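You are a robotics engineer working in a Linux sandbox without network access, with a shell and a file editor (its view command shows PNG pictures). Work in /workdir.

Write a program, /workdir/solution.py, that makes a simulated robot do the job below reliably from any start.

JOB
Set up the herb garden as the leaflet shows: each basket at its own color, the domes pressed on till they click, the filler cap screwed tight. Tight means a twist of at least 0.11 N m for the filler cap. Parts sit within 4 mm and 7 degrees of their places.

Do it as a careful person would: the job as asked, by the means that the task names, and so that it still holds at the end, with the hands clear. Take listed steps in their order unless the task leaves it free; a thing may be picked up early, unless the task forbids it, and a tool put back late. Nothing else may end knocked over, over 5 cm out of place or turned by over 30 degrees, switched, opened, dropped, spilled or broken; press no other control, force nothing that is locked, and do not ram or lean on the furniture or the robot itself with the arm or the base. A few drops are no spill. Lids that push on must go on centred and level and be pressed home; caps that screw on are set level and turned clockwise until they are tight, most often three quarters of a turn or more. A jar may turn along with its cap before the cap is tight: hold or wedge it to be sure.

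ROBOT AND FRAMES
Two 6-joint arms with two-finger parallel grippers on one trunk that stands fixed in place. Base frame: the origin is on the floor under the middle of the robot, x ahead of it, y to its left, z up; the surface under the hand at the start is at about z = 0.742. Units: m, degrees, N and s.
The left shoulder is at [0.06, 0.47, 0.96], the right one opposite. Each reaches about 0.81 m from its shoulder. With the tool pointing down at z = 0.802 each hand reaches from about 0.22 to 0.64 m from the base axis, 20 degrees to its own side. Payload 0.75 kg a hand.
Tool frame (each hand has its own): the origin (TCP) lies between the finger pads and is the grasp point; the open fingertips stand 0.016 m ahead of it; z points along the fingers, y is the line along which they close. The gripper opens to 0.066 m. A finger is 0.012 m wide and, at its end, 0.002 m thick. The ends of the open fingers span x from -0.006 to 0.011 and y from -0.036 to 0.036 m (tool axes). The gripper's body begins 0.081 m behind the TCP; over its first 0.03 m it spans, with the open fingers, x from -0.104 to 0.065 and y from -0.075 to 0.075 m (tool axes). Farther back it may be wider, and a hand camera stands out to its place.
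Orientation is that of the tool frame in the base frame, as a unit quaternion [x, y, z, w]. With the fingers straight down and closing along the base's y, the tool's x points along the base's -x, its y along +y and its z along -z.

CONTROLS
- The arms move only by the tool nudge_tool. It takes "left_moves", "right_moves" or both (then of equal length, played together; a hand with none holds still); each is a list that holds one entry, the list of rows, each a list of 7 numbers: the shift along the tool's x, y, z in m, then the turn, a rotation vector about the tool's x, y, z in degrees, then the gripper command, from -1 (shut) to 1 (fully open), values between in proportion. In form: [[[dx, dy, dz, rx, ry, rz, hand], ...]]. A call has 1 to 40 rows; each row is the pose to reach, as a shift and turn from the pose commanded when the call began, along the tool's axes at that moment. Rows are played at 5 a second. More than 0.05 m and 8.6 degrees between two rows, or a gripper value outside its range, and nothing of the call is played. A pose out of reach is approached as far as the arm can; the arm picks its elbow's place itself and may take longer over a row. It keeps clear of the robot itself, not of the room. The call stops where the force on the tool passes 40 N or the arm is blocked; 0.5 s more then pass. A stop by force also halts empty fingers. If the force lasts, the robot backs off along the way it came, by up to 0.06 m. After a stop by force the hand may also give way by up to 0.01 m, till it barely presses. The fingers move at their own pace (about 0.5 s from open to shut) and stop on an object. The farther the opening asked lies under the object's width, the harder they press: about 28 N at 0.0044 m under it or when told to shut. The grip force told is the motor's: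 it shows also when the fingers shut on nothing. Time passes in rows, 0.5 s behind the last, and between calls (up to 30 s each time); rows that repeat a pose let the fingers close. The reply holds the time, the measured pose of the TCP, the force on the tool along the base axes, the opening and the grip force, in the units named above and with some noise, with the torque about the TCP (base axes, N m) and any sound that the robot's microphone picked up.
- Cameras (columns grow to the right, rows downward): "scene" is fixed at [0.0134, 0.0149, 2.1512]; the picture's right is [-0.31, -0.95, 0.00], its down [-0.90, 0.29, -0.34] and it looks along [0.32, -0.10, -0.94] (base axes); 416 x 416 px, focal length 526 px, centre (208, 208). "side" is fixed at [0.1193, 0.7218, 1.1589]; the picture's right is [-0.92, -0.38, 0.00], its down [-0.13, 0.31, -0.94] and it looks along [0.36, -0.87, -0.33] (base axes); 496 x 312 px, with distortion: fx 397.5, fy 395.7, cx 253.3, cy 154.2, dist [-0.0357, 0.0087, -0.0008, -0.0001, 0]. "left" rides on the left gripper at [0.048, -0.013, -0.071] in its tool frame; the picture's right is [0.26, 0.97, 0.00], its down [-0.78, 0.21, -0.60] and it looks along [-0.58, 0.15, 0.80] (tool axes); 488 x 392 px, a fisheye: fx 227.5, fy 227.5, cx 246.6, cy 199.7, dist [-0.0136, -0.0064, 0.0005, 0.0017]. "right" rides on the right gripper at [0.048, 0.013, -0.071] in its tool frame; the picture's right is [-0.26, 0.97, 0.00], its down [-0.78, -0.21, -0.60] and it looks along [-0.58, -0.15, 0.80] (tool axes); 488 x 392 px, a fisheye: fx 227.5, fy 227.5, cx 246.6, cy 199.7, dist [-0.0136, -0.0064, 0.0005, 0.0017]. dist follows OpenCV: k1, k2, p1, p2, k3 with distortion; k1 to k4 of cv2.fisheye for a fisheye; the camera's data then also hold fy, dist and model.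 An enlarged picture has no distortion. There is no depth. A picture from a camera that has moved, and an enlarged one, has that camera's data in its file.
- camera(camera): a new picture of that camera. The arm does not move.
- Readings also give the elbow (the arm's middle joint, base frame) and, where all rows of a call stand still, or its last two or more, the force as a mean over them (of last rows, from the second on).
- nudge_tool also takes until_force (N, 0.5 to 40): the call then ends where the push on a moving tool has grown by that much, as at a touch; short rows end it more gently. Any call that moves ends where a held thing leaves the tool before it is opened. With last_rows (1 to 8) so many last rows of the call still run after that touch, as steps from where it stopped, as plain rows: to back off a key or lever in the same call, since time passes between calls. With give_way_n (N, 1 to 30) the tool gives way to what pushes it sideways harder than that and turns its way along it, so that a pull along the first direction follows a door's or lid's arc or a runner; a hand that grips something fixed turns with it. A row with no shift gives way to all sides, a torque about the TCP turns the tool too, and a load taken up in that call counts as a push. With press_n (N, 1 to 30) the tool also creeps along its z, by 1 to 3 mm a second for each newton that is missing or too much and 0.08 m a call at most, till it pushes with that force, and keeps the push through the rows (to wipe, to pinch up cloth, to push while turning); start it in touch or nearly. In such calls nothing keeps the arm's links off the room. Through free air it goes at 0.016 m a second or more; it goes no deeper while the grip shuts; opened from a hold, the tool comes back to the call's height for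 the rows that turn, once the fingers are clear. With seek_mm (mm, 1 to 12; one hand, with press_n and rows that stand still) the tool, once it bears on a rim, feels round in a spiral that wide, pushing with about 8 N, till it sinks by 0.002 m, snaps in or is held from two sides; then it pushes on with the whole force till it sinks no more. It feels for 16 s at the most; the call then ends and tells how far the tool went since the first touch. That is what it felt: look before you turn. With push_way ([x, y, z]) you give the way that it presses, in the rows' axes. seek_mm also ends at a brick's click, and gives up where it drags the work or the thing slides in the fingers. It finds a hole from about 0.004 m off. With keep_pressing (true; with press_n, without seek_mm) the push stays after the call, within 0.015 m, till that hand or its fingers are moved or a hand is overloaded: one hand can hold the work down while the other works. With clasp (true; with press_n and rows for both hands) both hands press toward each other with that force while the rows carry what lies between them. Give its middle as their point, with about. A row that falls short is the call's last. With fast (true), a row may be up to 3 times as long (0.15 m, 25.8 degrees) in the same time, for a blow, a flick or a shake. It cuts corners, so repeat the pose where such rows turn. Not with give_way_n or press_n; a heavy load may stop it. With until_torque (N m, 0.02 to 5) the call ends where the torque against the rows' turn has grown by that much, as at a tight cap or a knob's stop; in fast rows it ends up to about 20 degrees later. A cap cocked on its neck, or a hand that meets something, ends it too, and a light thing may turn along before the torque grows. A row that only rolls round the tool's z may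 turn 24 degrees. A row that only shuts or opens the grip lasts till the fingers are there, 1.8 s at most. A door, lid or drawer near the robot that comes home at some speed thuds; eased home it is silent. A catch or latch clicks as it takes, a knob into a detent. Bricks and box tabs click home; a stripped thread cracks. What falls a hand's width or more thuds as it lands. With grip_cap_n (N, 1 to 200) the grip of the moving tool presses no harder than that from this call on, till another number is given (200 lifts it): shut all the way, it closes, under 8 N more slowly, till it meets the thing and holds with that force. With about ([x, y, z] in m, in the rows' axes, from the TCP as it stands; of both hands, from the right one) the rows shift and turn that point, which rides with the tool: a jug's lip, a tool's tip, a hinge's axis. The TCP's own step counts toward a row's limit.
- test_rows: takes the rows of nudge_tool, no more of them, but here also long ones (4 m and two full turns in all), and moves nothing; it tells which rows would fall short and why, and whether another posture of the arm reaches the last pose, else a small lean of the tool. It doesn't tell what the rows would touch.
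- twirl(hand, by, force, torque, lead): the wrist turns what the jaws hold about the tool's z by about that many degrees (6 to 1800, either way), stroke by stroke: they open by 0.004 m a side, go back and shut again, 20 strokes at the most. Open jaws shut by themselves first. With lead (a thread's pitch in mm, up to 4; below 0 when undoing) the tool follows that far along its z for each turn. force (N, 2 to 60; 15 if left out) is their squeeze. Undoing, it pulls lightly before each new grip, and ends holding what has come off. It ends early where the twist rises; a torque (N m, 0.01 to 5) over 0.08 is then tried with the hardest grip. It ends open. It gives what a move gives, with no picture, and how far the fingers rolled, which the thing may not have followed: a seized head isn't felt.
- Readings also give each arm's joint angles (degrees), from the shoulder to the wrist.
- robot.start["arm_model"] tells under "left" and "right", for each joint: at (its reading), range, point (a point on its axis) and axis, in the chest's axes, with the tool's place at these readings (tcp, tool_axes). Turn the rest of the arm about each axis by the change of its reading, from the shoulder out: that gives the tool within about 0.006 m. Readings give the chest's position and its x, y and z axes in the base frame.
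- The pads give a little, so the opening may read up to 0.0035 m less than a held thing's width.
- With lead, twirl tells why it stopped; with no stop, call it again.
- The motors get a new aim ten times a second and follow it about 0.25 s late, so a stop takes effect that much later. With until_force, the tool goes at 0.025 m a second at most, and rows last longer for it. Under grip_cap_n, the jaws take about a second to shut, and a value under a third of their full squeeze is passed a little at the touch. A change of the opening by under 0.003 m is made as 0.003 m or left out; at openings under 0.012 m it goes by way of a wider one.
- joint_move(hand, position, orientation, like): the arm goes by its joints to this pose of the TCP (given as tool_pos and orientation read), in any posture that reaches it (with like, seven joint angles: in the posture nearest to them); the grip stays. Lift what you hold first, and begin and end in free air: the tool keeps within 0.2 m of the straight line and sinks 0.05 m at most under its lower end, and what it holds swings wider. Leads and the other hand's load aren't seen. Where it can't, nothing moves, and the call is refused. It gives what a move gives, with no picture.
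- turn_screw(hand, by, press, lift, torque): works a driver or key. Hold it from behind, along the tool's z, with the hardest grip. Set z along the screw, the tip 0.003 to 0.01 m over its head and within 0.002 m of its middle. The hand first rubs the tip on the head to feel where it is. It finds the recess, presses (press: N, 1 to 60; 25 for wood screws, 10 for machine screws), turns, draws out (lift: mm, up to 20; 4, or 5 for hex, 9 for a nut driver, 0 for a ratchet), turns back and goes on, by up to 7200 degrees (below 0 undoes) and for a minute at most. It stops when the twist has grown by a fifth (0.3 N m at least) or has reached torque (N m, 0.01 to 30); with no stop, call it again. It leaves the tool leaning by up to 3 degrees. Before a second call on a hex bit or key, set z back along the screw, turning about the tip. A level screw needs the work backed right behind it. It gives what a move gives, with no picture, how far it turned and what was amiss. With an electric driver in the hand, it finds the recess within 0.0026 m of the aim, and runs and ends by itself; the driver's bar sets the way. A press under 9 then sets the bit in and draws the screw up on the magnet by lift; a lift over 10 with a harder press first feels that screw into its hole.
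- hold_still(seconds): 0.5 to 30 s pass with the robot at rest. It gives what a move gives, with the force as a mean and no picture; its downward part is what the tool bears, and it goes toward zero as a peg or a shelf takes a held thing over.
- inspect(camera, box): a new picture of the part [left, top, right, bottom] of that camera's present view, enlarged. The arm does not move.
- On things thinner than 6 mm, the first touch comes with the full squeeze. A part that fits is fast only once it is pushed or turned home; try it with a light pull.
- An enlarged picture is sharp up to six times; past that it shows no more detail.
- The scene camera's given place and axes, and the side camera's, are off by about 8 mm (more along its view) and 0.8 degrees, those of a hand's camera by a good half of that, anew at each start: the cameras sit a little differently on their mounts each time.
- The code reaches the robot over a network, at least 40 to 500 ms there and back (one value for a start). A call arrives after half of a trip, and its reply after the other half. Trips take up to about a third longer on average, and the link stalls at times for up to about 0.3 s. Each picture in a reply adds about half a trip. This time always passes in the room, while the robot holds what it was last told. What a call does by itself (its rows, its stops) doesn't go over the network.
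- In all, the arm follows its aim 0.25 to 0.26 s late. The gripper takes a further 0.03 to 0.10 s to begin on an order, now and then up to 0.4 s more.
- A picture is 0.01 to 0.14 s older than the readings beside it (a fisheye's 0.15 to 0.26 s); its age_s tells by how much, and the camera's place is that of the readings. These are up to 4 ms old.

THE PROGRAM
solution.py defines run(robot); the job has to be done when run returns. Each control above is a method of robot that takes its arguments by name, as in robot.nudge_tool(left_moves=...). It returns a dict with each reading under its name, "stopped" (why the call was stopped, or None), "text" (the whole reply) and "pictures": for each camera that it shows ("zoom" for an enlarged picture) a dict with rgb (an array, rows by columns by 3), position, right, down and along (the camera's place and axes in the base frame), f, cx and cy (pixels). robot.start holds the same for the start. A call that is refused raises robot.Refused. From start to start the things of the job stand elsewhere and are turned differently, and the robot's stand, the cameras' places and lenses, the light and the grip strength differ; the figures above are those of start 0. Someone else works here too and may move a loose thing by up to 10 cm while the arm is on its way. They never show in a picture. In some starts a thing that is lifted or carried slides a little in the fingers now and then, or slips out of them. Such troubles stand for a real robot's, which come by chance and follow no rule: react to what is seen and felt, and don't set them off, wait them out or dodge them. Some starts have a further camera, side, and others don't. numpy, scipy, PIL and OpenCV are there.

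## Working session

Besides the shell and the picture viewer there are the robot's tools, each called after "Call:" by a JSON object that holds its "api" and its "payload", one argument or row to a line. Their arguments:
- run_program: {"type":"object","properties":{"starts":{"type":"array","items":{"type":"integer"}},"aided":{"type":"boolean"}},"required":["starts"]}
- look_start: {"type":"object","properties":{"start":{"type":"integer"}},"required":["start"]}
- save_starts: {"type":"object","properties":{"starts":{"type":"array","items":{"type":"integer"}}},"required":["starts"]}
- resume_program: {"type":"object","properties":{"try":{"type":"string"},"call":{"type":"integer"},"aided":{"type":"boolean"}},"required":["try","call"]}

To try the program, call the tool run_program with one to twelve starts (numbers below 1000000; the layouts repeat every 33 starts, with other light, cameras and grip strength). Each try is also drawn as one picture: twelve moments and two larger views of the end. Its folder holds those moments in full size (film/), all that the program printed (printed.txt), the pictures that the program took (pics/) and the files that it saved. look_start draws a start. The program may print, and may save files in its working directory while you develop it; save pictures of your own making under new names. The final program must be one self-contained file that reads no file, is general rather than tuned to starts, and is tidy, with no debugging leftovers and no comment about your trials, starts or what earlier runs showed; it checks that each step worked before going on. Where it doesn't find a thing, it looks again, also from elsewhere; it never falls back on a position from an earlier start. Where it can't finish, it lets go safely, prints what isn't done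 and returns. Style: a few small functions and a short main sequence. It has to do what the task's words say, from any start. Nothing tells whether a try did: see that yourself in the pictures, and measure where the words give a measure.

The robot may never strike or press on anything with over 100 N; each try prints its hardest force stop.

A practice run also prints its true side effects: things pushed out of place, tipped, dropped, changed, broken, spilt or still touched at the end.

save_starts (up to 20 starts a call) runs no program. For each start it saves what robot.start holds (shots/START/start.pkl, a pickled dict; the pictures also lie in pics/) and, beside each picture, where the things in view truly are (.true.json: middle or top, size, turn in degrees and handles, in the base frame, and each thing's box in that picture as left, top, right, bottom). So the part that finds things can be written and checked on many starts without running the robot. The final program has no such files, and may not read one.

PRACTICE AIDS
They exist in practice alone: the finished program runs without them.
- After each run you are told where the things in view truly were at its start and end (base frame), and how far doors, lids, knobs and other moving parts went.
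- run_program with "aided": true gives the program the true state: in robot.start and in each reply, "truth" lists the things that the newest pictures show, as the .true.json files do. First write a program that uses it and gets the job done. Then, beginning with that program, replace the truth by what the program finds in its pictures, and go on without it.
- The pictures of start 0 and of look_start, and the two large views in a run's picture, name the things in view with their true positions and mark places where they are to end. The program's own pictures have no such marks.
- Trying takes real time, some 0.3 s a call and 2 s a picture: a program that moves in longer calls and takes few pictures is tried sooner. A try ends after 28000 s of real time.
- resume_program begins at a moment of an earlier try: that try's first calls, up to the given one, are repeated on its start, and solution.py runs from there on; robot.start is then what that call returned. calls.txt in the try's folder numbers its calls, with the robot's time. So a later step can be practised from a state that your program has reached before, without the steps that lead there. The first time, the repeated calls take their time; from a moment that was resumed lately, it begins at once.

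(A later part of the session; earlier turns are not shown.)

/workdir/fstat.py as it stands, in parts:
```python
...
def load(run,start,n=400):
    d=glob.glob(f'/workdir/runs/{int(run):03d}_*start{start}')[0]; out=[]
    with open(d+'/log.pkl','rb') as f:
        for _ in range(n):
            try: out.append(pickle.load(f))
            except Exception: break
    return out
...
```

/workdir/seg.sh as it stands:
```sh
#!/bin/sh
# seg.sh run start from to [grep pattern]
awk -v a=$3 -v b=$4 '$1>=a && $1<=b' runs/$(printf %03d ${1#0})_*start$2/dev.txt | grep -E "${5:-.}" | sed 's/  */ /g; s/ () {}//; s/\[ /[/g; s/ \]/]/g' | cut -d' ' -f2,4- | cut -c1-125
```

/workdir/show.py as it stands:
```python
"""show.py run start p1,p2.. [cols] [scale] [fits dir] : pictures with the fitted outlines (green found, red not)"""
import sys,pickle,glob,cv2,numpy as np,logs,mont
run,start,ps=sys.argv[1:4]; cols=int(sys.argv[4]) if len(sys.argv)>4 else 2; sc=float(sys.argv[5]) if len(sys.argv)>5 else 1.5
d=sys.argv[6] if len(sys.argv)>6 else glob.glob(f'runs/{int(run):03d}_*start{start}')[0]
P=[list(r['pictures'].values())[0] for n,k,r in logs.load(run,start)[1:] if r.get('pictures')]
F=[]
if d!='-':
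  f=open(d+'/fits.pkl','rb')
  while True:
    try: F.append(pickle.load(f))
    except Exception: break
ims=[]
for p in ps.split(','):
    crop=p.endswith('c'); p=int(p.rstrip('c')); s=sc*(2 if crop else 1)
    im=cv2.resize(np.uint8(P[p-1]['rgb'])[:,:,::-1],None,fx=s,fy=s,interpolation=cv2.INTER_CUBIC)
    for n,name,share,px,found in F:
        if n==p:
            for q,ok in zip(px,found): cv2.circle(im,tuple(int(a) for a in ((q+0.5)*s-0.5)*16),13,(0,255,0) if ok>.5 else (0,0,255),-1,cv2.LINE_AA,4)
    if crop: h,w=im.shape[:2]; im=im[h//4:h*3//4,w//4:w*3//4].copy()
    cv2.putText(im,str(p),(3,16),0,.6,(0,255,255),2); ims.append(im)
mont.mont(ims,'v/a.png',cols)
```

```bash
cd /workdir && cat > t.py <<'E'
import pickle,glob,numpy as np,cv2,logs,sys
for d in sorted(glob.glob('runs/04[2]_*')+glob.glob('runs/03[57]_*')):
    run,start=d[5:8],d.split('start')[1]
    P=[list(r['pictures'].values())[0]['rgb'] for n,k,r in logs.load(run,start)[1:] if r.get('pictures')]
    f=open(d+'/fits.pkl','rb'); rows={}
    while True:
        try: n,name,share,px,found=pickle.load(f)
        except Exception: break
        if n<1 or P[n-1].shape[1]!=488 or name not in('dome','lamp','tank','post'): continue
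        im=cv2.blur(np.float32(P[n-1]).min(2),(3,3))
        q=np.clip(np.int32(px.round()),0,[487,391]); v=im[q[:,1],q[:,0]]
        rows.setdefault(name,[]).append(((v>243).mean(),share))
    print(run,start,' | '.join('%s burnt med %.2f p90 %.2f max %.2f sh p10 %.2f'%(k,*np.percentile(np.array(v)[:,0],[50,90,100]),np.percentile(np.array(v)[:,1],10)) for k,v in sorted(rows.items()) if k in('dome','lamp')))
E
python3 t.py
```

```text
035 75 dome burnt med 0.00 p90 0.00 max 0.00 sh p10 0.84 | lamp burnt med 0.00 p90 0.00 max 0.04 sh p10 0.88
035 79 dome burnt med 0.00 p90 0.00 max 0.00 sh p10 0.73 | lamp burnt med 0.00 p90 0.00 max 0.00 sh p10 0.89
035 82 dome burnt med 0.00 p90 0.00 max 0.02 sh p10 0.84 | lamp burnt med 0.01 p90 0.09 max 0.17 sh p10 0.91
035 83 dome burnt med 0.00 p90 0.00 max 0.00 sh p10 0.84 | lamp burnt med 0.00 p90 0.00 max 0.01 sh p10 0.90
035 84 dome burnt med 0.00 p90 0.02 max 0.20 sh p10 0.74 | lamp burnt med 0.00 p90 0.03 max 0.06 sh p10 0.89
035 85 dome burnt med 0.00 p90 0.00 max 0.00 sh p10 0.82 | lamp burnt med 0.00 p90 0.00 max 0.00 sh p10 0.92
035 86 dome burnt med 0.00 p90 0.00 max 0.18 sh p10 0.83 | lamp burnt med 0.00 p90 0.11 max 0.22 sh p10 0.78
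035 87 dome burnt med 0.00 p90 0.00 max 0.00 sh p10 0.83 | lamp burnt med 0.00 p90 0.00 max 0.04 sh p10 0.86
035 88 dome burnt med 0.00 p90 0.00 max 0.00 sh p10 0.79 | lamp burnt med 0.00 p90 0.00 max 0.03 sh p10 0.95
035 89 dome burnt med 0.00 p90 0.00 max 0.02 sh p10 0.84 | lamp burnt med 0.01 p90 0.09 max 0.17 sh p10 0.91
035 90 dome burnt med 0.00 p90 0.00 max 0.00 sh p10 0.80 | lamp burnt med 0.00 p90 0.00 max 0.34 sh p10 0.92
035 91 dome burnt med 0.00 p90 0.00 max 0.09 sh p10 0.63 | lamp burnt med 0.00 p90 0.05 max 0.17 sh p10 0.84
037 100 dome burnt med 0.00 p90 0.00 max 0.00 sh p10 0.87 | lamp burnt med 0.00 p90 0.00 max 0.00 sh p10 0.93
037 101 dome burnt med 0.00 p90 0.00 max 0.00 sh p10 0.83 | lamp burnt med 0.00 p90 0.04 max 0.09 sh p10 0.92
037 103 dome burnt med 0.00 p90 0.00 max 0.12 sh p10 0.85 | lamp burnt med 0.00 p90 0.02 max 0.04 sh p10 0.88
037 104 dome burnt med 0.00 p90 0.00 max 0.24 sh p10 0.84 | lamp burnt med 0.00 p90 0.04 max 0.26 sh p10 0.89
037 92 dome burnt med 0.00 p90 0.00 max 0.03 sh p10 0.84 | lamp burnt med 0.00 p90 0.04 max 0.09 sh p10 0.95
037 93 dome burnt med 0.00 p90 0.00 max 0.00 sh p10 0.82 | lamp burnt med 0.00 p90 0.00 max 0.00 sh p10 0.87
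037 94 dome burnt med 0.00 p90 0.00 max 0.06 sh p10 0.85 | lamp burnt med 0.00 p90 0.18 max 0.32 sh p10 0.79
037 95 dome burnt med 0.00 p90 0.00 max 0.00 sh p10 0.84 | lamp burnt med 0.00 p90 0.00 max 0.00 sh p10 0.93
037 96 dome burnt med 0.00 p90 0.00 max 0.05 sh p10 0.87 | lamp burnt med 0.00 p90 0.00 max 0.11 sh p10 0.86
037 97 dome burnt med 0.00 p90 0.00 max 0.01 sh p10 0.70 | lamp burnt med 0.00 p90 0.00 max 0.00 sh p10 0.82
037 98 dome burnt med 0.00 p90 0.00 max 0.02 sh p10 0.87 | lamp burnt med 0.00 p90 0.06 max 0.07 sh p10 0.92
037 99 dome burnt med 0.00 p90 0.00 max 0.08 sh p10 0.78 | lamp burnt med 0.00 p90 0.00 max 0.01 sh p10 0.91
042 105 dome burnt med 0.00 p90 0.00 max 0.00 sh p10 0.80 | lamp burnt med 0.00 p90 0.00 max 0.00 sh p10 0.94
042 106 dome burnt med 0.00 p90 0.00 max 0.02 sh p10 0.82 | lamp burnt med 0.00 p90 0.00 max 0.00 sh p10 0.92
042 107 dome burnt med 0.00 p90 0.03 max 0.03 sh p10 0.49 | lamp burnt med 0.00 p90 0.00 max 0.00 sh p10 0.86
042 108 dome burnt med 0.00 p90 0.00 max 0.02 sh p10 0.83 | lamp burnt med 0.00 p90 0.02 max 0.05 sh p10 0.92
042 109 dome burnt med 0.00 p90 0.69 max 0.84 sh p10 0.39 | lamp burnt med 0.00 p90 0.00 max 0.00 sh p10 0.82
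042 110 dome burnt med 0.00 p90 0.00 max 0.00 sh p10 0.87 | lamp burnt med 0.00 p90 0.00 max 0.00 sh p10 0.82
042 111 dome burnt med 0.00 p90 0.00 max 0.00 sh p10 0.88 | lamp burnt med 0.00 p90 0.00 max 0.00 sh p10 0.92
042 112 dome burnt med 0.03 p90 0.40 max 0.83 sh p10 0.81 | lamp burnt med 0.11 p90 0.27 max 0.31 sh p10 0.80
042 113 dome burnt med 0.00 p90 0.00 max 0.00 sh p10 0.73 | lamp burnt med 0.00 p90 0.00 max 0.00 sh p10 0.88
042 114 dome burnt med 0.00 p90 0.00 max 0.07 sh p10 0.75 | lamp burnt med 0.00 p90 0.03 max 0.10 sh p10 0.79
042 115 dome burnt med 0.00 p90 0.00 max 0.00 sh p10 0.76 | lamp burnt med 0.00 p90 0.00 max 0.03 sh p10 0.87
042 116 dome burnt med 0.00 p90 0.00 max 0.00 sh p10 0.85 | lamp burnt med 0.00 p90 0.05 max 0.11 sh p10 0.94
```

```bash
cd /workdir && grep -E "fit (left|right) dome|TROUBLE|FOUND|PLAN dome" runs/042_start109/dev.txt | awk '{$2="";print}' | cut -c1-110 | sed -n '1,400p' | awk '$1>370' | head -60; grep -E "fit (left|right) dome" runs/042_start112/dev.txt | awk '$7<0.8{$2="";print}' | cut -c1-100 | head -30
```

```text
374  p148 PLAN dome [0.44 0.16] left tilt 20 width 0.038 stop None
377  p149 fit left dome 0.55 102 m 0.40 [-1. 0.1 0.1 0. 0. -0. ]
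377  p149 TROUBLE it is not where it was
393  p161 fit right dome 0.53 102 m 0.17 [ 0.6 -0.4 3.9 0.2 3.5 -0. ]
395  p162 fit right dome 0.62 94 m 0.55 [ 0.8 -2.2 -1.1 1.6 5.9 0. ]
397  p163 fit right dome 0.57 77 m 0.25 [-1.4 -1.3 -3.5 3.1 1.9 -0. ]
409  p168 fit right dome 0.81 72 m 0.20 [-2.9 -0.1 -1. -0. 2.9 -0. ]
409  p168 FOUND dome table [0.44 0.15 0.75] [ 0. 1. -0.]
409  p168 TROUBLE no grip reaches both the part and its place
425  p180 fit right dome 0.58 85 m 0.35 [ 0.4 2. -2.5 0.8 4.9 -0. ]
427  p181 fit right dome 0.64 90 m 0.50 [ 0. -2.1 -1.6 2.9 4.7 0. ]
429  p182 fit right dome 0.59 103 m 0.36 [-2.6 -0.7 -0.5 -2.7 -2.4 -0. ]
441  p187 fit right dome 0.80 61 m 0.07 [ 0.3 -0. 1.7 0. 0.9 0. ]
441  p187 FOUND dome table [0.44 0.15 0.75] [-0. 1. -0.]
441  p187 PLAN dome [0.46 0.15] left tilt -40 width 0.038 stop None
444  p188 fit left dome 0.07 67 m -2.03 [ 0.1 -0. 2.3 -0. 0.5 -0. ]
444  p188 TROUBLE it is not where it was
469  p204 fit right dome 0.79 55 m 0.03 [ 1.7 -0.1 0.1 -0. 0.4 0. ]
469  p204 FOUND dome table [0.44 0.15 0.75] [-0. 1. -0.]
469  p204 PLAN dome [0.46 0.15] left tilt -50 width 0.038 stop None
472  p205 fit left dome 0.13 89 m -1.23 [-1. -0.1 0.9 -0. 0. -0. ]
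472  p205 TROUBLE it is not where it was
497  p221 fit right dome 0.64 50 m 0.11 [-1.2 -0.1 -1.5 0. 2.2 -0. ]
497  p221 FOUND dome table [0.44 0.15 0.75] [0. 1. 0.]
497  p221 PLAN dome [0.43 0.15] left tilt -40 width 0.038 stop None
500  p222 fit left dome 0.30 64 m -0.48 [ 2.4 -0. 0.3 0. -0.2 -0. ]
500  p222 TROUBLE it is not where it was
516  p234 fit right dome 0.60 85 m 0.42 [ 0.5 -1.8 -2.2 -2.4 4.6 -0. ]
518  p235 fit right dome 0.66 90 m 0.49 [-0. -2.1 -1.9 2. 4.6 0. ]
520  p236 fit right dome 0.44 75 m 0.03 [-1.5 -1.1 -4.7 1.6 1.3 0. ]
532  p241 fit right dome 0.93 31 m 0.43 [-1.8 -1.4 -0.1 -0. 0. 0. ]
532  p241 FOUND dome table [0.44 0.16 0.75] [0. 0. 1.]
532  p241 PLAN dome [0.44 0.16] left tilt -20 width 0.038 stop None
535  p242 fit left dome 0.39 101 m -0.06 [ 1.5 3.4 0.1 0. 0. -0. ]
535  p242 TROUBLE it is not where it was
551  p254 fit right dome 0.46 102 m 0.09 [ 0.2 -0.6 3.2 0.7 2.1 -0. ]
553  p255 fit right dome 0.60 79 m 0.25 [-0.1 -1.6 -2.8 1.7 3.4 -0. ]
555  p256 fit right dome 0.56 76 m 0.19 [-1.6 -1.2 -3.7 3.2 1.4 -0. ]
567  p261 fit right dome 0.86 56 m 0.32 [-2.8 -0.1 0.2 -0. 2. -0. ]
567  p261 FOUND dome table [0.44 0.15 0.75] [ 0. 1. -0.]
567  p261 TROUBLE no grip reaches both the part and its place
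583  p273 fit right dome 0.60 81 m 0.28 [-0.4 2.1 -3. 0.8 4.8 -0. ]
585  p274 fit right dome 0.56 88 m 0.35 [ 1.5 1.2 -2.3 4.6 3. 0.1]
587  p275 fit right dome 0.63 76 m 0.22 [ 1.8 0.2 -4. 2.9 0.7 0. ]
603  p282 fit right dome 0.83 88 m 0.14 [-3.5 -0.5 1.2 -0.1 -2.4 -0.1]
603  p282 FOUND dome table [0.44 0.15 0.75] [0. 1. 0.]
603  p282 TROUBLE no grip reaches both the part and its place
619  p294 fit right dome 0.49 79 m -0.06 [ 0.3 -1.9 -2.6 2.3 0.2 0. ]
621  p295 fit right dome 0.63 76 m 0.15 [-1.2 -1.7 -3.8 1.9 2.8 0. ]
623  p296 fit right dome 0.57 82 m 0.28 [-2. -0.6 -2.1 5. 3.2 -0. ]
691  p327 fit right dome 0.85 73 m 0.30 [-1.7 -0. -0.6 -0. -2.1 -0. ]
691  p327 FOUND dome table [0.44 0.15 0.75] [ 0. 1. -0.]
691  p327 TROUBLE no grip reaches both the part and its place
691  p327 TROUBLE the dome could not be fitted
21  p12 fit left dome 0.59 14 m -0.90 [ 0.4 0.1 0.5 -0.1 -0.1 0. ]
554  p203 fit left dome 0.63 40 m 0.05 [-0.3 0.2 -0.7 -0.1 -0.1 -0. ]
558  p204 fit left dome 0.54 15 m 0.06 [-0. -0. -0.4 0.1 0.1 0. ]
558  p204 fit left dome 0.76 78 m 0.64 [ 0.2 -0.2 -0.4 0.3 -0.3 0. ]
571  p209 fit right dome 0.44 35 m -1.34 [ 0. -0. -0.2 -0. -0. -0. ]
571  p209 fit right dome 0.79 47 m 0.18 [ 0.1 0. -0.3 -0. -0.1 -0. ]
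576  p210 fit right dome 0.70 57 m 0.34 [-0. 0.1 0.1 0. 0. -0. ]
581  p212 fit right dome 0.77 86 m 0.64 [ 0. -0.2 0.1 -0. 0. 0. ]
608  p223 fit left dome 0.75 69 m 0.92 [ 0. -0.2 0.3 -0. 0. 0. ]
614  p227 fit left dome 0.79 67 m 0.93 [ 0. 0.2 0. -0.1 0.1 0. ]
617  p229 fit left dome 0.78 69 m 0.93 [ 0. -0.2 0.2 -0. -0.1 0. ]
623  p231 fit left dome 0.78 69 m 0.89 [-0. -0.2 0. -0. -0.1 0. ]
626  p233 fit left dome 0.66 43 m 0.51 [ 0. 0.2 0. -0. -0. 0. ]
628  p234 fit right dome 0.77 17 m 0.61 [ 0.1 -0.2 0. 0. 0. 0. ]
665  p253 fit right dome 0.71 20 m -0.14 [ 0. -0.1 -0.2 -0. 0. 0. ]
665  p253 fit right dome 0.74 92 m 0.64 [ 0.1 0.1 -0.5 -0. 0.1 0. ]
665  p253 fit right dome 0.74 42 m -0.15 [ 0. -0. -0.2 -0. 0. 0. ]
674  p259 fit left dome 0.73 25 m 0.05 [ 0. -0. 0. -0. 0. 0.]
677  p261 fit left dome 0.49 16 m -0.11 [-0. 0. -0.1 -0. -0. 0. ]
680  p263 fit left dome 0.75 23 m 0.22 [-0. -0.2 0. 0. 0. -0. ]
689  p267 fit left dome 0.59 13 m -0.31 [-0. -0.2 -0. 0. 0. -0. ]
```

```bash
cd /workdir && python3 shw.py 3 1.3 42:109:164r,165r,162r,9r,10r,12r
```

```text
(no output)
```

View /workdir/v/a.png

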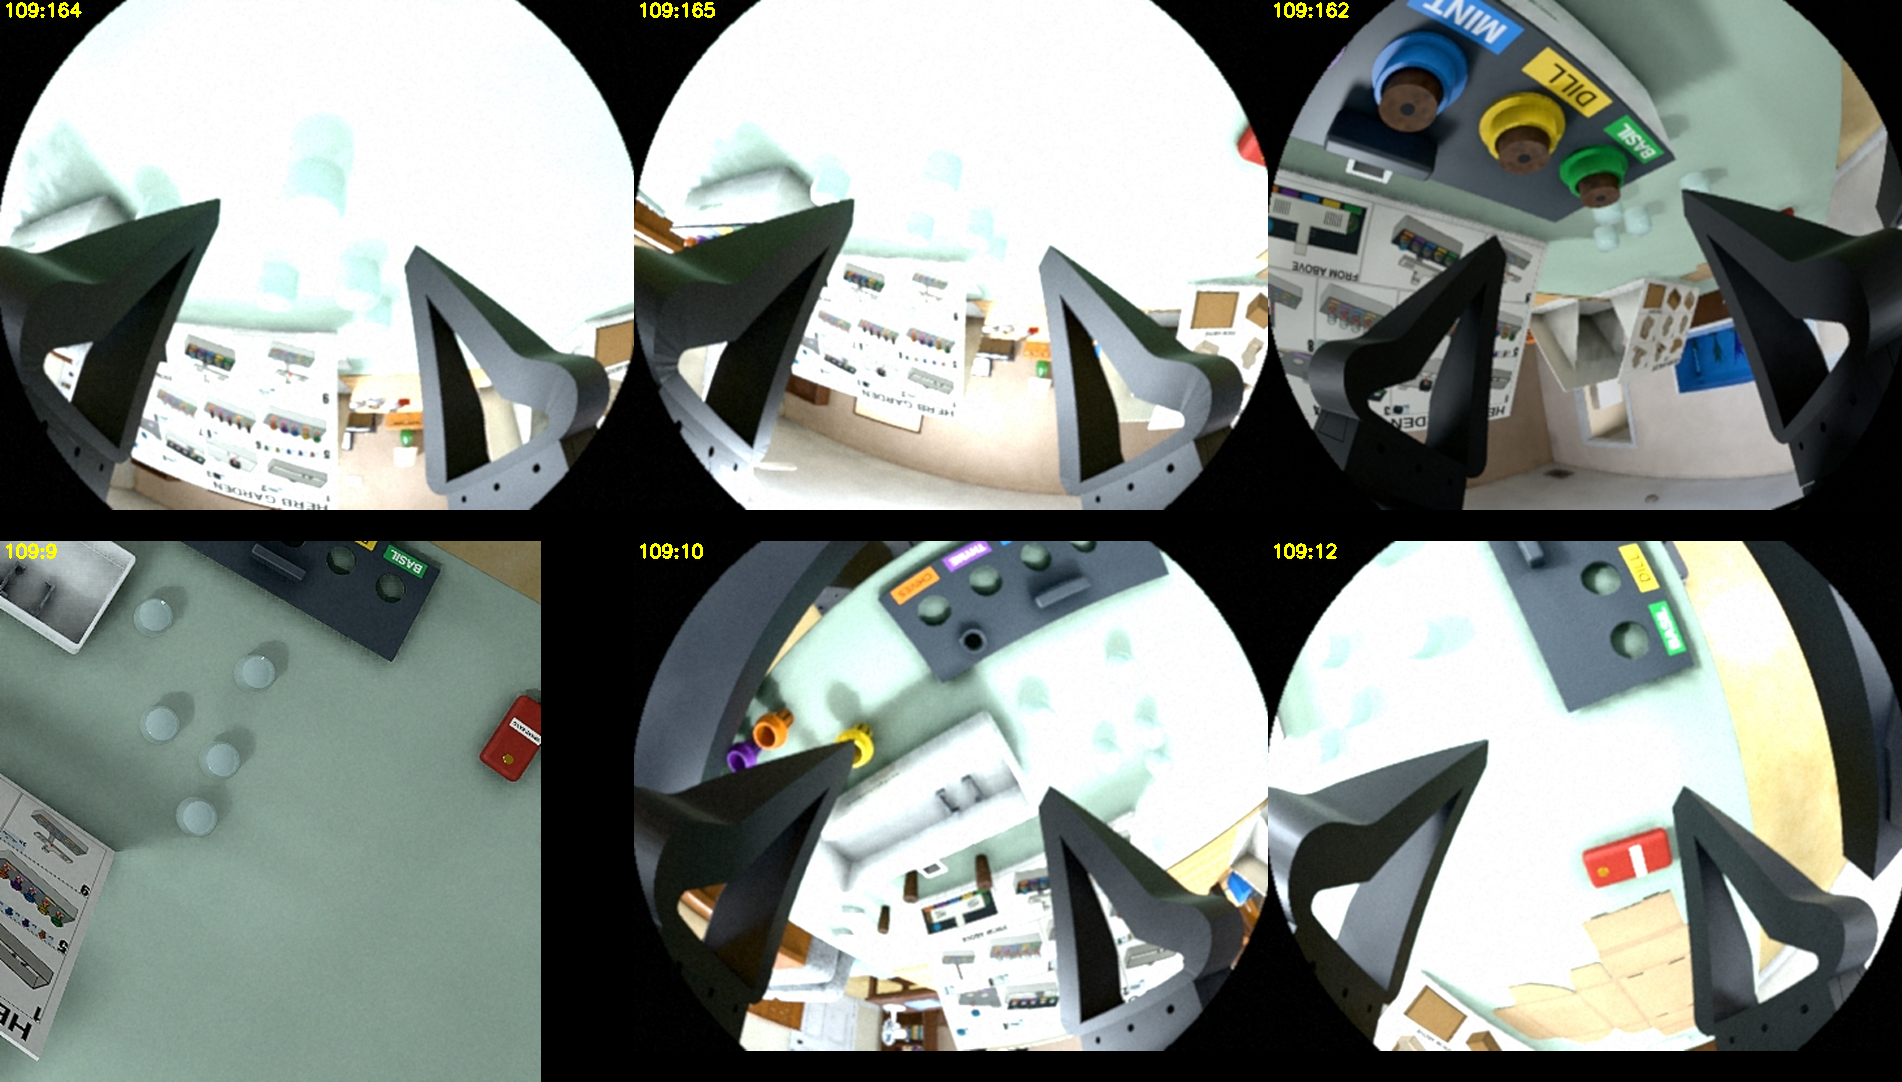

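```bash
cd /workdir && cat xr.py; cat ed.py; grep -E "TROUBLE|FOUND|PLAN|TEXT|grip " runs/042_start107/dev.txt | cut -c1-150 | head -70
```

```text
import glob as _glob
def _which(robot):
    for d in sorted(_glob.glob('/workdir/runs/*_start*'))[::-1]:
        try: calls = open(d + '/calls.txt').readlines(); lines = [l for l in open(d + '/dev.txt') if ' STEP ' in l]
        except Exception: continue
        if not _glob.glob(d + '/found.pkl'): continue
        for l in lines:
            w = l.split()
            if abs(float(calls[int(w[0]) - 1].split()[1]) - robot.start['t']) < 0.051:
                s = _pickle.load(open(d + '/log.pkl', 'rb'))[2]
                if np.allclose(s['chest position'], robot.start.get('chest position', s['chest position']), atol=2e-3): return d, int(w[0]), w[4]
def _run(robot):
    d, call, name = _which(robot); print(d, call, name); bench = _load(robot, d, call); count = _COUNT
    try:
        for part, seat in steps(bench):
            if part.parent is not seat.holder or (part is bench.deck and count < _COUNT):
                attempt(install, bench, part, seat); count -= 1
                if not count: break
    except Trouble as t: print('Stopped', t)
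    withdraw(bench)
def left_to_right(parts):
    return sorted(parts, key=lambda part: (not isinstance(part.parent, Part), -part.T[1, 3]))
class F:
    def __init__(s,name): s.p='/workdir/src/'+name+'.py'; s.s=open(s.p).read()
    def r(s,a,b):
        assert s.s.count(a)==1,(s.p,s.s.count(a),a); s.s=s.s.replace(a,b); open(s.p,'w').write(s.s); return s
    def between(s,a,b,new):
        i=s.s.index(a); j=s.s.index(b,i) if b else len(s.s); s.s=s.s[:i]+new+s.s[j:]; open(s.p,'w').write(s.s); return s
  37   86 p19 PLAN pump [ 0.3  -0.41] right tilt 10 width 0.04 stop None
  43  106 p21    grip (0, 28) w 39.3 24.8
  46  112 p22    TEXT stopped in row 1 (right hand): the held thing left the tool; the commanded pose is now the measured one
  46  112 p22 TROUBLE stopped in row 1 (right hand): the held thing left the tool; the commanded pose is now the measured one
  47  114 p22    grip (0.01,) w 9.9 0.2
  63  130 p34 FOUND pump table [ 0.28 -0.37  0.76] [-0.  1. -0.]
  63  130 p34 TROUBLE no grip reaches both the part and its place
  77  139 p45 FOUND pump table [ 0.29 -0.37  0.77] [ 0. -0.  1.]
  77  139 p45 PLAN pump [ 0.29 -0.37] right tilt 20 width 0.04 stop None
  79  154 p46 TROUBLE it is not where it was
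  95  170 p58 FOUND pump table [ 0.28 -0.37  0.76] [-0.  1. -0.]
  95  170 p58 TROUBLE no grip reaches both the part and its place
 119  202 p74 FOUND pump table [ 0.28 -0.37  0.77] [-1.  0. -0.]
 119  202 p74 TROUBLE no grip reaches both the part and its place
 133  214 p85 FOUND pump table [ 0.29 -0.37  0.77] [ 0. -0.  1.]
 133  214 p85 PLAN pump [ 0.29 -0.37] right tilt -10 width 0.04 stop None
 135  228 p86 TROUBLE it is not where it was
 159  260 p102 FOUND pump table [ 0.28 -0.38  0.76] [0. 1. 0.]
 159  260 p102 PLAN pump [ 0.28 -0.36] right tilt -40 width 0.04 stop None
 162  272 p103    TEXT stops so far: 1, the hardest at 40 N
 162  272 p103    TEXT stopped in row 4 (right hand): the force on the tool passed its limit at 40 N (the readings are from after the stop); the comma
 162  272 p103 TROUBLE stopped in row 4 (right hand): the force on the tool passed its limit at 40 N (the readings are from after the stop); the comma
 163  274 p103    TEXT stops so far: 1, the hardest at 40 N
 164  275 p103    TEXT stops so far: 1, the hardest at 40 N
 165  279 p103    TEXT stops so far: 1, the hardest at 40 N
 177  287 p114    TEXT stops so far: 1, the hardest at 40 N
 179  291 p115    TEXT stops so far: 1, the hardest at 40 N
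 181  295 p116    TEXT stops so far: 1, the hardest at 40 N
 183  299 p117    TEXT stops so far: 1, the hardest at 40 N
 185  302 p118    TEXT stops so far: 1, the hardest at 40 N
 186  302 p119 FOUND pump table [ 0.28 -0.37  0.76] [-0.  1.  0.]
 186  302 p119 PLAN pump [ 0.26 -0.38] right tilt -40 width 0.01 stop None
 187  318 p119    TEXT stops so far: 1, the hardest at 40 N
 188  318 p120 TROUBLE it is not where it was
 189  320 p120    TEXT stops so far: 1, the hardest at 40 N
 190  321 p120    TEXT stops so far: 1, the hardest at 40 N
 191  326 p120    TEXT stops so far: 1, the hardest at 40 N
 203  333 p131    TEXT stops so far: 1, the hardest at 40 N
 205  338 p132    TEXT stops so far: 1, the hardest at 40 N
 207  341 p133    TEXT stops so far: 1, the hardest at 40 N
 209  345 p134    TEXT stops so far: 1, the hardest at 40 N
 211  349 p135    TEXT stops so far: 1, the hardest at 40 N
 213  353 p136    TEXT stops so far: 1, the hardest at 40 N
 214  353 p137 FOUND pump table [ 0.28 -0.38  0.76] [0. 1. 0.]
 214  353 p137 PLAN pump [ 0.28 -0.36] right tilt -40 width 0.04 stop None
 215  362 p137    TEXT stops so far: 1, the hardest at 40 N
 217  364 p138    TEXT stops so far: 2, the hardest at 45 N
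 217  364 p138    TEXT stopped in row 5 (right hand): the force on the tool passed its limit at 45 N (the readings are from after the stop); the comma
 217  364 p138 TROUBLE stopped in row 5 (right hand): the force on the tool passed its limit at 45 N (the readings are from after the stop); the comma
 217  364 p138 TROUBLE the pump could not be fitted
 218  366 p138    TEXT stops so far: 2, the hardest at 45 N
 219  367 p138    TEXT stops so far: 2, the hardest at 45 N
 220  371 p138    TEXT stops so far: 2, the hardest at 45 N
```

```bash
cd /workdir && cat src/i_arm.py src/n_finish.py
```

```text
# ---------------------------------------------------------------- moving an arm

PLAY, SPAN, FULL_SPAN = spread(0.35, 0.1), 0.588, 0.603
STIFFNESS = np.array([150, 265, 227, 80, 80, 30])
# A joint rests behind its command by so many degrees: in any case, for each N m of weight,
# for the way that it last turned, and for that way and each N m. The spreads of these follow.
LAG = np.radians([(0, 0, 0.17, 0), (-0.16, -0.12, 0.2, 0.085), (0, -0.09, 0.42, 0), (0, -0.5, 0.15, 0),
                  (0, -0.24, 0.2, 0), (0, 0, 0.2, 0)])
LAG_SPREAD = np.radians([(0.03, 0, 0.06, 0), (0.1, 0.02, 0.1, 0.02), (0.1, 0.02, 0.12, 0), (0.05, 0.1, 0.06, 0),
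                         (0.05, 0.1, 0.06, 0), (0.05, 0, 0.06, 0)])


class Arm:
    def __init__(self, link, name, belief):
        self.link, self.name, self.side = link, name, 1 if name == 'left' else -1
        self.foot = pose((0.06, 0.47 * self.side, 0.96))
        self.home = pose((0.21, 0.58 * self.side, 1.08), Z * 0.6 * self.side) @ pose(turn=Y * np.pi)
        self.shoulder = Frame(belief, None, self.foot, spread(1, (0.1, 0.1, 0)))
        self.joints = Joints(belief, self.shoulder)
        self.tool = Frame(belief, self.joints, pose(), PLAY)
        self.command, self.opening, self.squeeze, self.load, self.hold, self.gaze = None, OPEN, 200, None, None, None
        self.read(link.start)
        self.mount = inv(self.foot @ chain(self.joints.read)[6]) @ View(link.start['pictures'][name], None).given
        self.camera = Camera(link, name, belief, self.tool, self.mount, spread((3, 3.5, 7), 0.25))
        self.lag, self.lag_cov = LAG.T.flatten(), np.diag(LAG_SPREAD.T.flatten() ** 2)

    def read(self, reply):
        turn = Rotation.from_quat(reply[self.name + '_orientation']).as_matrix()
        self.note(pose(reply[self.name + '_tool_pos'], turn))
        self.width, self.angles = reply[self.name + '_grip_width'], reply[self.name + '_joint angles']
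        self.push, self.torque = reply[self.name + '_wrist_force'][2], -turn[:, 2] @ reply[self.name + '_torque']

    def note(self, T):
        """Takes in the tool's pose as the motors tell it."""
        q = joints_for(inv(self.foot) @ T)
        keep = np.exp(-np.linalg.norm(q - self.joints.read) ** 2 / 0.5)
        self.tool.put(self.joints, moved(pose(), keep * twist(self.tool.local)), PLAY, keep)
        self.joints.read = q
        self.joints.shift(0)

    @property
    def holding(self):
        return self.load is not None and self.width > 6 * MM

    def holds(self):
        """The grip as it is now, which is preferred, and as it was meant."""
        return [Grip(inv(self.load.local), self.hold.width, -10), self.hold]

    def shoot(self):
        view = self.camera.shoot()
        self.note(view.given @ inv(self.mount))
        self.camera.fingers = finger_shape(round(self.width / MM))
        return view

    def aim(self, T):
        """The joint readings at which the tool truly is at the pose T."""
        return joints_for(inv(self.shoulder.T @ self.joints.origin) @ T @ inv(self.tool.local)) - self.joints.zero

    def reached(self, q):
        return self.shoulder.T @ self.joints.origin @ chain(q + self.joints.zero)[6] @ self.tool.local

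    def lifted(self, T, height, span):
        """The pose T lifted, and drawn in till the wrist is within the span from the shoulder."""
        wrist = apply(raised(T, height), -HAND * Z) - self.shoulder.T[:3, 3] - self.joints.origin[:3, 3]
        excess = np.hypot(*wrist[:2]) - np.sqrt(max(span ** 2 - wrist[2] ** 2, 0.01))
        return pose(np.r_[-unit(wrist[:2]) * max(excess, 0), height]) @ T

    def ascent(self, T, height, span=SPAN, plumb=0):
        """Joint readings along the way up from the pose T, as far as the arm can go. An outstretched arm draws in,
        but not before the height plumb."""
        poses = [self.lifted(T, h, np.clip(FULL_SPAN - (h - plumb) / 3, SPAN, FULL_SPAN))
                 for h in np.linspace(0, height, int(height / 0.015) + 2)]
        path = self.aim(np.array(poses + [self.lifted(T, height, span)] * (span < SPAN)))
        if not within_limits(path[0]):
            raise Trouble('it is out of reach')
        return path[np.logical_and.accumulate(within_limits(path))]

    def above(self, T, height):
        return self.reached(self.ascent(T, height)[-1])

    def reset(self):
        """Makes the commanded pose known, which all rows are reckoned from."""
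        T = self.foot @ chain(self.ascent(self.tool.T, 0.015)[-1])[6]
        self.read(self.link.call('joint_move', hand=self.name, position=T[:3, 3].tolist(), like=list(self.angles),
                                 orientation=Rotation.from_matrix(T[:3, :3]).as_quat().tolist()))
        self.command = joints_for(inv(self.foot) @ T)

    def play(self, commands):
        """Sends joint commands as rows."""
        self.gaze = None
        for first in range(0, len(commands), 40):
            start, batch = inv(chain(self.command)[6]), commands[first:first + 40]
            rows = [[*twist(start @ chain(q)[6]) / (1, 1, 1, DEG, DEG, DEG), 2 * self.opening / OPEN - 1] for q in batch]
            reply = self.link.call('nudge_tool', grip_cap_n=self.squeeze, **{self.name + '_moves': [np.array(rows).tolist()]})
            self.read(reply)
            self.command = self.joints.read if reply['stopped'] else batch[-1]
            if reply['stopped']:
                raise Trouble(reply['stopped'])

    def follow(self, path, pace, push=None):
        """Moves along joint readings, leading each joint by its lag. A move that may touch something
        is given a push: the force in N with which it bears down."""
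        if not within_limits(path).all():
            raise Trouble('it is out of reach')
        commands, last = [self.command], self.joints.read
        lift = (self.load.kind.weight if self.load else 0) - (push or 0)
        for q in path:
            frames, way = chain(q), np.tanh((q - last) * len(path) / (0.05 * DEG))
            load = weight(frames)
            terms = np.hstack([np.diag(term) for term in (np.ones(6), load, way, way * np.abs(load))])
            lead = terms @ self.lag + lift * jacobian(frames)[2] / STIFFNESS
            commands += [last + lead, q + lead]
            last = q
        self.play(timed(np.array(commands), pace))
        if push is None:
            if np.linalg.norm((self.tool.T - self.reached(last))[:3, 3]) > 0.015:
                raise Trouble('something is in the way')
            self.learn(terms, np.abs(way) > 0.7, last - self.joints.read, np.linalg.norm(last - commands[0]))

    def learn(self, terms, driven, miss, stride):
        """Improves the lags from where a move through free air has ended."""
        back = np.linalg.pinv(jacobian(chain(self.joints.read)), 0.01)
        scatter = back @ spread((0.6, 0.6, 1), 0.12) @ back.T + (0.06 * DEG) ** 2 * np.eye(6)
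        self.lag_cov[:6, :6] += min(0.05 + stride, 0.6) * scatter
        H = terms[driven]
        gain = self.lag_cov @ H.T @ np.linalg.inv(H @ self.lag_cov @ H.T + scatter[driven][:, driven])
        self.lag += gain @ np.clip(miss[driven], -DEG, DEG)
        self.lag_cov -= gain @ H @ self.lag_cov

    def line(self, goal, push=None):
        step = twist(inv(self.tool.T) @ goal)
        count = int(max(np.linalg.norm(step[:3]) / 0.012, np.linalg.norm(step[3:]) / 0.1)) + 1
        self.follow(self.aim(np.array([moved(self.tool.T, step * (k + 1) / count) for k in range(count)])), 0.5, push)

    def rise(self, height, plumb=0):
        path = self.ascent(self.tool.T, plumb + height, plumb=plumb)
        self.follow(path[len(path) > 1:], 0.5, push=0)

    def grip(self, opening, squeeze=200):
        self.opening, self.squeeze = min(opening, OPEN), squeeze
        self.play([self.command] * 3)


def timed(path, pace):
    """Rows along a path of joint commands that start and end gently and keep to the limits of a row."""
    poses = [chain(q)[6] for q in path]
    steps = np.array([twist(inv(a) @ b) for a, b in zip(poses, poses[1:])])
    lengths = np.max([np.linalg.norm(steps[:, :3], axis=1) / 0.042, np.linalg.norm(steps[:, 3:], axis=1) / (8 * DEG),
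                      np.abs(np.diff(path, axis=0)).max(1) / (12 * DEG)], 0)
    count = int(lengths.sum() / pace) + 3
    speeds = np.minimum(np.minimum(np.arange(count) + 1, count - np.arange(count)) / 3, 1)
    marks = np.r_[np.cumsum(speeds) / speeds.sum(), 1] * lengths.sum()
    return np.column_stack([np.interp(marks, np.r_[0, np.cumsum(lengths)], joint) for joint in path.T])


# ---------------------------------------------------------------- screwing and pressing

PITCH, TIGHT, JOINT_DRAG = 3 * MM, 0.11, 0.075
PRODS = grips((0, 0, 33), 0, tilts=range(-30, 51, 10))


def best_stroke(bench, cap):
    """The arm and the holds on the cap, in clockwise order, of the longest easy stroke."""
    tools, costs = options(bench, cap, cap.T, 0.02)
    best = (0, None, None)
    for a, g, first in np.ndindex(costs.shape):
        order = (first - np.arange(15)) % len(ROUND)
        smooth = np.abs(np.diff(bench.arms[a].aim(tools[g, order]), axis=0)).max(1) < 35 * DEG
        count = np.cumprod((costs[a, g, order] < costs.min() + 5) & np.r_[True, smooth]).sum()
        count -= 1 - count % 2
        if count > 1:
            merit = (count - 1) / (3 + costs[a, g, order[:count]].mean())
            best = max(best, (merit, bench.arms[a], inv(cap.T) @ tools[g, order[:count]]), key=itemgetter(0))
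    if not best[0]:
        raise Trouble('no arm can turn it')
    return best[1:]


def stroke(arm, cap, holds, squeeze):
    """Grips the cap, turns it piece by piece while bearing down, and goes back with open fingers. The stroke ends
    where two pieces running meet the twist of a tight cap; returns for each piece whether it did."""
    arm.grip(0, squeeze)
    firm = []
    for k in range(2, len(holds), 2):
        arm.follow(arm.aim(raised(cap.T @ holds[k - 1:k + 1], -k * PITCH / len(ROUND))), 0.7, push=4)
        firm.append(arm.torque > JOINT_DRAG - TIGHT * arm.tool.T[2, 2])
        if sum(firm[-2:]) == 2:
            break
    arm.grip(arm.width + 2 * SPARE)
    arm.follow(arm.aim(cap.T @ holds[k::-1]), 1, push=0)
    return firm


def screw(bench, cap, seat):
    """Turns the cap, stroke by stroke, till it is down on the deck and withstands the twist."""
    arm, holds = best_stroke(bench, cap)
    reach_for(bench, arm, cap, holds[0], cap.kind.grips[0].width)
    firm = []
    while len(firm) < 2 * len(ROUND):
        firm += stroke(arm, cap, holds, cap.kind.squeeze if len(firm) < 1.2 * len(ROUND) else 28)
        bench.tank.slide(1.5, 0.7)
        cap.loosen(spread((0.3, 0.3, 1), 0.5))
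        if cap not in look(bench, arm, *garden(bench)) or not seat.holds(cap):
            raise Trouble('it does not show on the neck')
        if sum(firm[-2:]) == 2 and cap.local[2, 3] < (DECK_TOP + 2) * MM:
            return arm.rise(0.04)
        arm.line(cap.T @ holds[0], push=0)
    raise Trouble('it does not get tight')


def press(bench, dome, seat):
    """Presses on the dome's top with the shut fingers, harder and harder till it clicks."""
    if bench.link.clicks:
        return
    tools, costs = options(bench, dome, seat.T, 0.02, PRODS)
    a, g, k = cheapest(costs)
    arm, hold = bench.arms[a], inv(dome.T) @ tools[g, k]
    tips = apply(hold, gripper_dots(0))
    hold[:3, 3] += 32 * MM * Z - tips[tips[:, 2] < tips[:, 2].min() + 0.5 * MM].mean(0)
    dome.tried.append(PRODS[g])
    call_up(bench, arm)
    travel(bench, arm, arm.above(dome.T @ hold, 0.02))
    if dome not in look(bench, arm, *garden(bench)):
        raise Trouble('it does not show on the basket')
    arm.opening, push = 3 * MM, 6
    arm.line(raised(dome.T @ hold, 5 * MM))
    arm.line(dome.T @ hold, push=3)
    arm.line(pose((seat.T - dome.T)[:3, 3]) @ dome.T @ hold, push=push)
    while not bench.link.clicks and arm.push < 31 and push < 50:
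        push += min(9, 34 - arm.push)
        arm.line(arm.tool.T, push=push)
    arm.rise(0.02)
    arm.opening = OPEN
    arm.rise(0.02)
    dome.loosen(spread((0.5, 0.5, 2), 2))
    look(bench, arm, *garden(bench))
    if not bench.link.clicks:
        raise Trouble('it did not click')
```

```bash
cd /workdir && ./seg.sh 042 107 158 166 | cut -c1-200; ./seg.sh 042 107 214 218 | cut -c1-200; ./seg.sh 042 107 40 47 | cut -c1-200; python3 shw.py 3 1.3 42:107:21,34,103,138,120,33; ls runs/042_start107/film | head -20
```

```text
158 p101 travel right [0.24 -0.15 0.99] miss [0.68 -0.21 0.96] q [62. 8. 94. -1. 87. 3.]
159 p102 fit right pump 0.73 55 m 0.58 [1.2 -0.1 1.8 0. -3.2 0.]
159 p102 FOUND pump table [0.28 -0.38 0.76] [0. 1. 0.]
159 p102 PLAN pump [0.28 -0.36] right tilt -40 width 0.04 stop None
160 p102 travel right [0.29 -0.39 0.82] miss [-1.44 0.62 0.44] q [-8. 13. 140. 42. 55. 30.]
161 p103 fit right pump 0.85 80 m 1.03 [-0.7 0.1 -0.5 0.1 -0.6 -0.1]
162 p103 TEXT stops so far: 1, the hardest at 40 N
162 p103 TEXT stopped in row 4 (right hand): the force on the tool passed its limit at 40 N (the readings are from after the 
162 p103 TROUBLE stopped in row 4 (right hand): the force on the tool passed its limit at 40 N (the readings are from after t
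163 p103 TEXT stops so far: 1, the hardest at 40 N
164 p103 TEXT stops so far: 1, the hardest at 40 N
165 p103 TEXT stops so far: 1, the hardest at 40 N
165 p103 travel right [0.21 -0.58 1.08] miss [-0.03 0.04 0.16] q [-37. -34. 117. -1. 95. -1.]
214 p137 fit right pump 0.72 86 m 0.55 [2.2 -0.2 1.8 -0. -3.9 0.]
214 p137 FOUND pump table [0.28 -0.38 0.76] [0. 1. 0.]
214 p137 PLAN pump [0.28 -0.36] right tilt -40 width 0.04 stop None
215 p137 TEXT stops so far: 1, the hardest at 40 N
215 p137 travel right [0.29 -0.39 0.82] miss [-2.91 0.39 -0.39] q [-9. 13. 140. 42. 55. 30.]
216 p138 fit right pump 0.92 84 m 1.13 [0.2 0.2 -1. 0.1 -0.2 -0.]
217 p138 TEXT stops so far: 2, the hardest at 45 N
217 p138 TEXT stopped in row 5 (right hand): the force on the tool passed its limit at 45 N (the readings are from after the 
217 p138 TROUBLE stopped in row 5 (right hand): the force on the tool passed its limit at 45 N (the readings are from after t
217 p138 TROUBLE the pump could not be fitted
218 p138 TEXT stops so far: 2, the hardest at 45 N
40 p20 line right miss [-0.23 0.17 -0.1] [-0.14 0.11 0.11] F [-0.3, -0.3, 2.4] w 49.9 ()
41 p20 line right miss [-0.23 -0.37 0.2] [-0.06 -0.06 -0.04] F [0.9, 1.0, 2.3] w 49.9 0
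42 p21 fit right pump 0.97 72 m 1.50 [-0.4 0.4 0.5 -0.1 -0. 0.]
43 p21 grip (0, 28) w 39.3 24.8
45 p22 fit right pump 0.35 67 m 0.34 [-1.1 0.8 -1.2 2.1 -2. 1.4]
45 p22 fit right tank 0.74 16 m 0.06 [-0.1 -0.3 0.3 -0. 0. -0.]
46 p22 TEXT stopped in row 1 (right hand): the held thing left the tool; the commanded pose is now the measured one
46 p22 TROUBLE stopped in row 1 (right hand): the held thing left the tool; the commanded pose is now the measured one
47 p22 grip (0.01,) w 9.9 0.2
00_0s.png
01_27s.png
02_54s.png
03_106s.png
04_124s.png
05_140s.png
06_164s.png
07_191s.png
08_215s.png
09_279s.png
10_326s.png
11_372s.png
```

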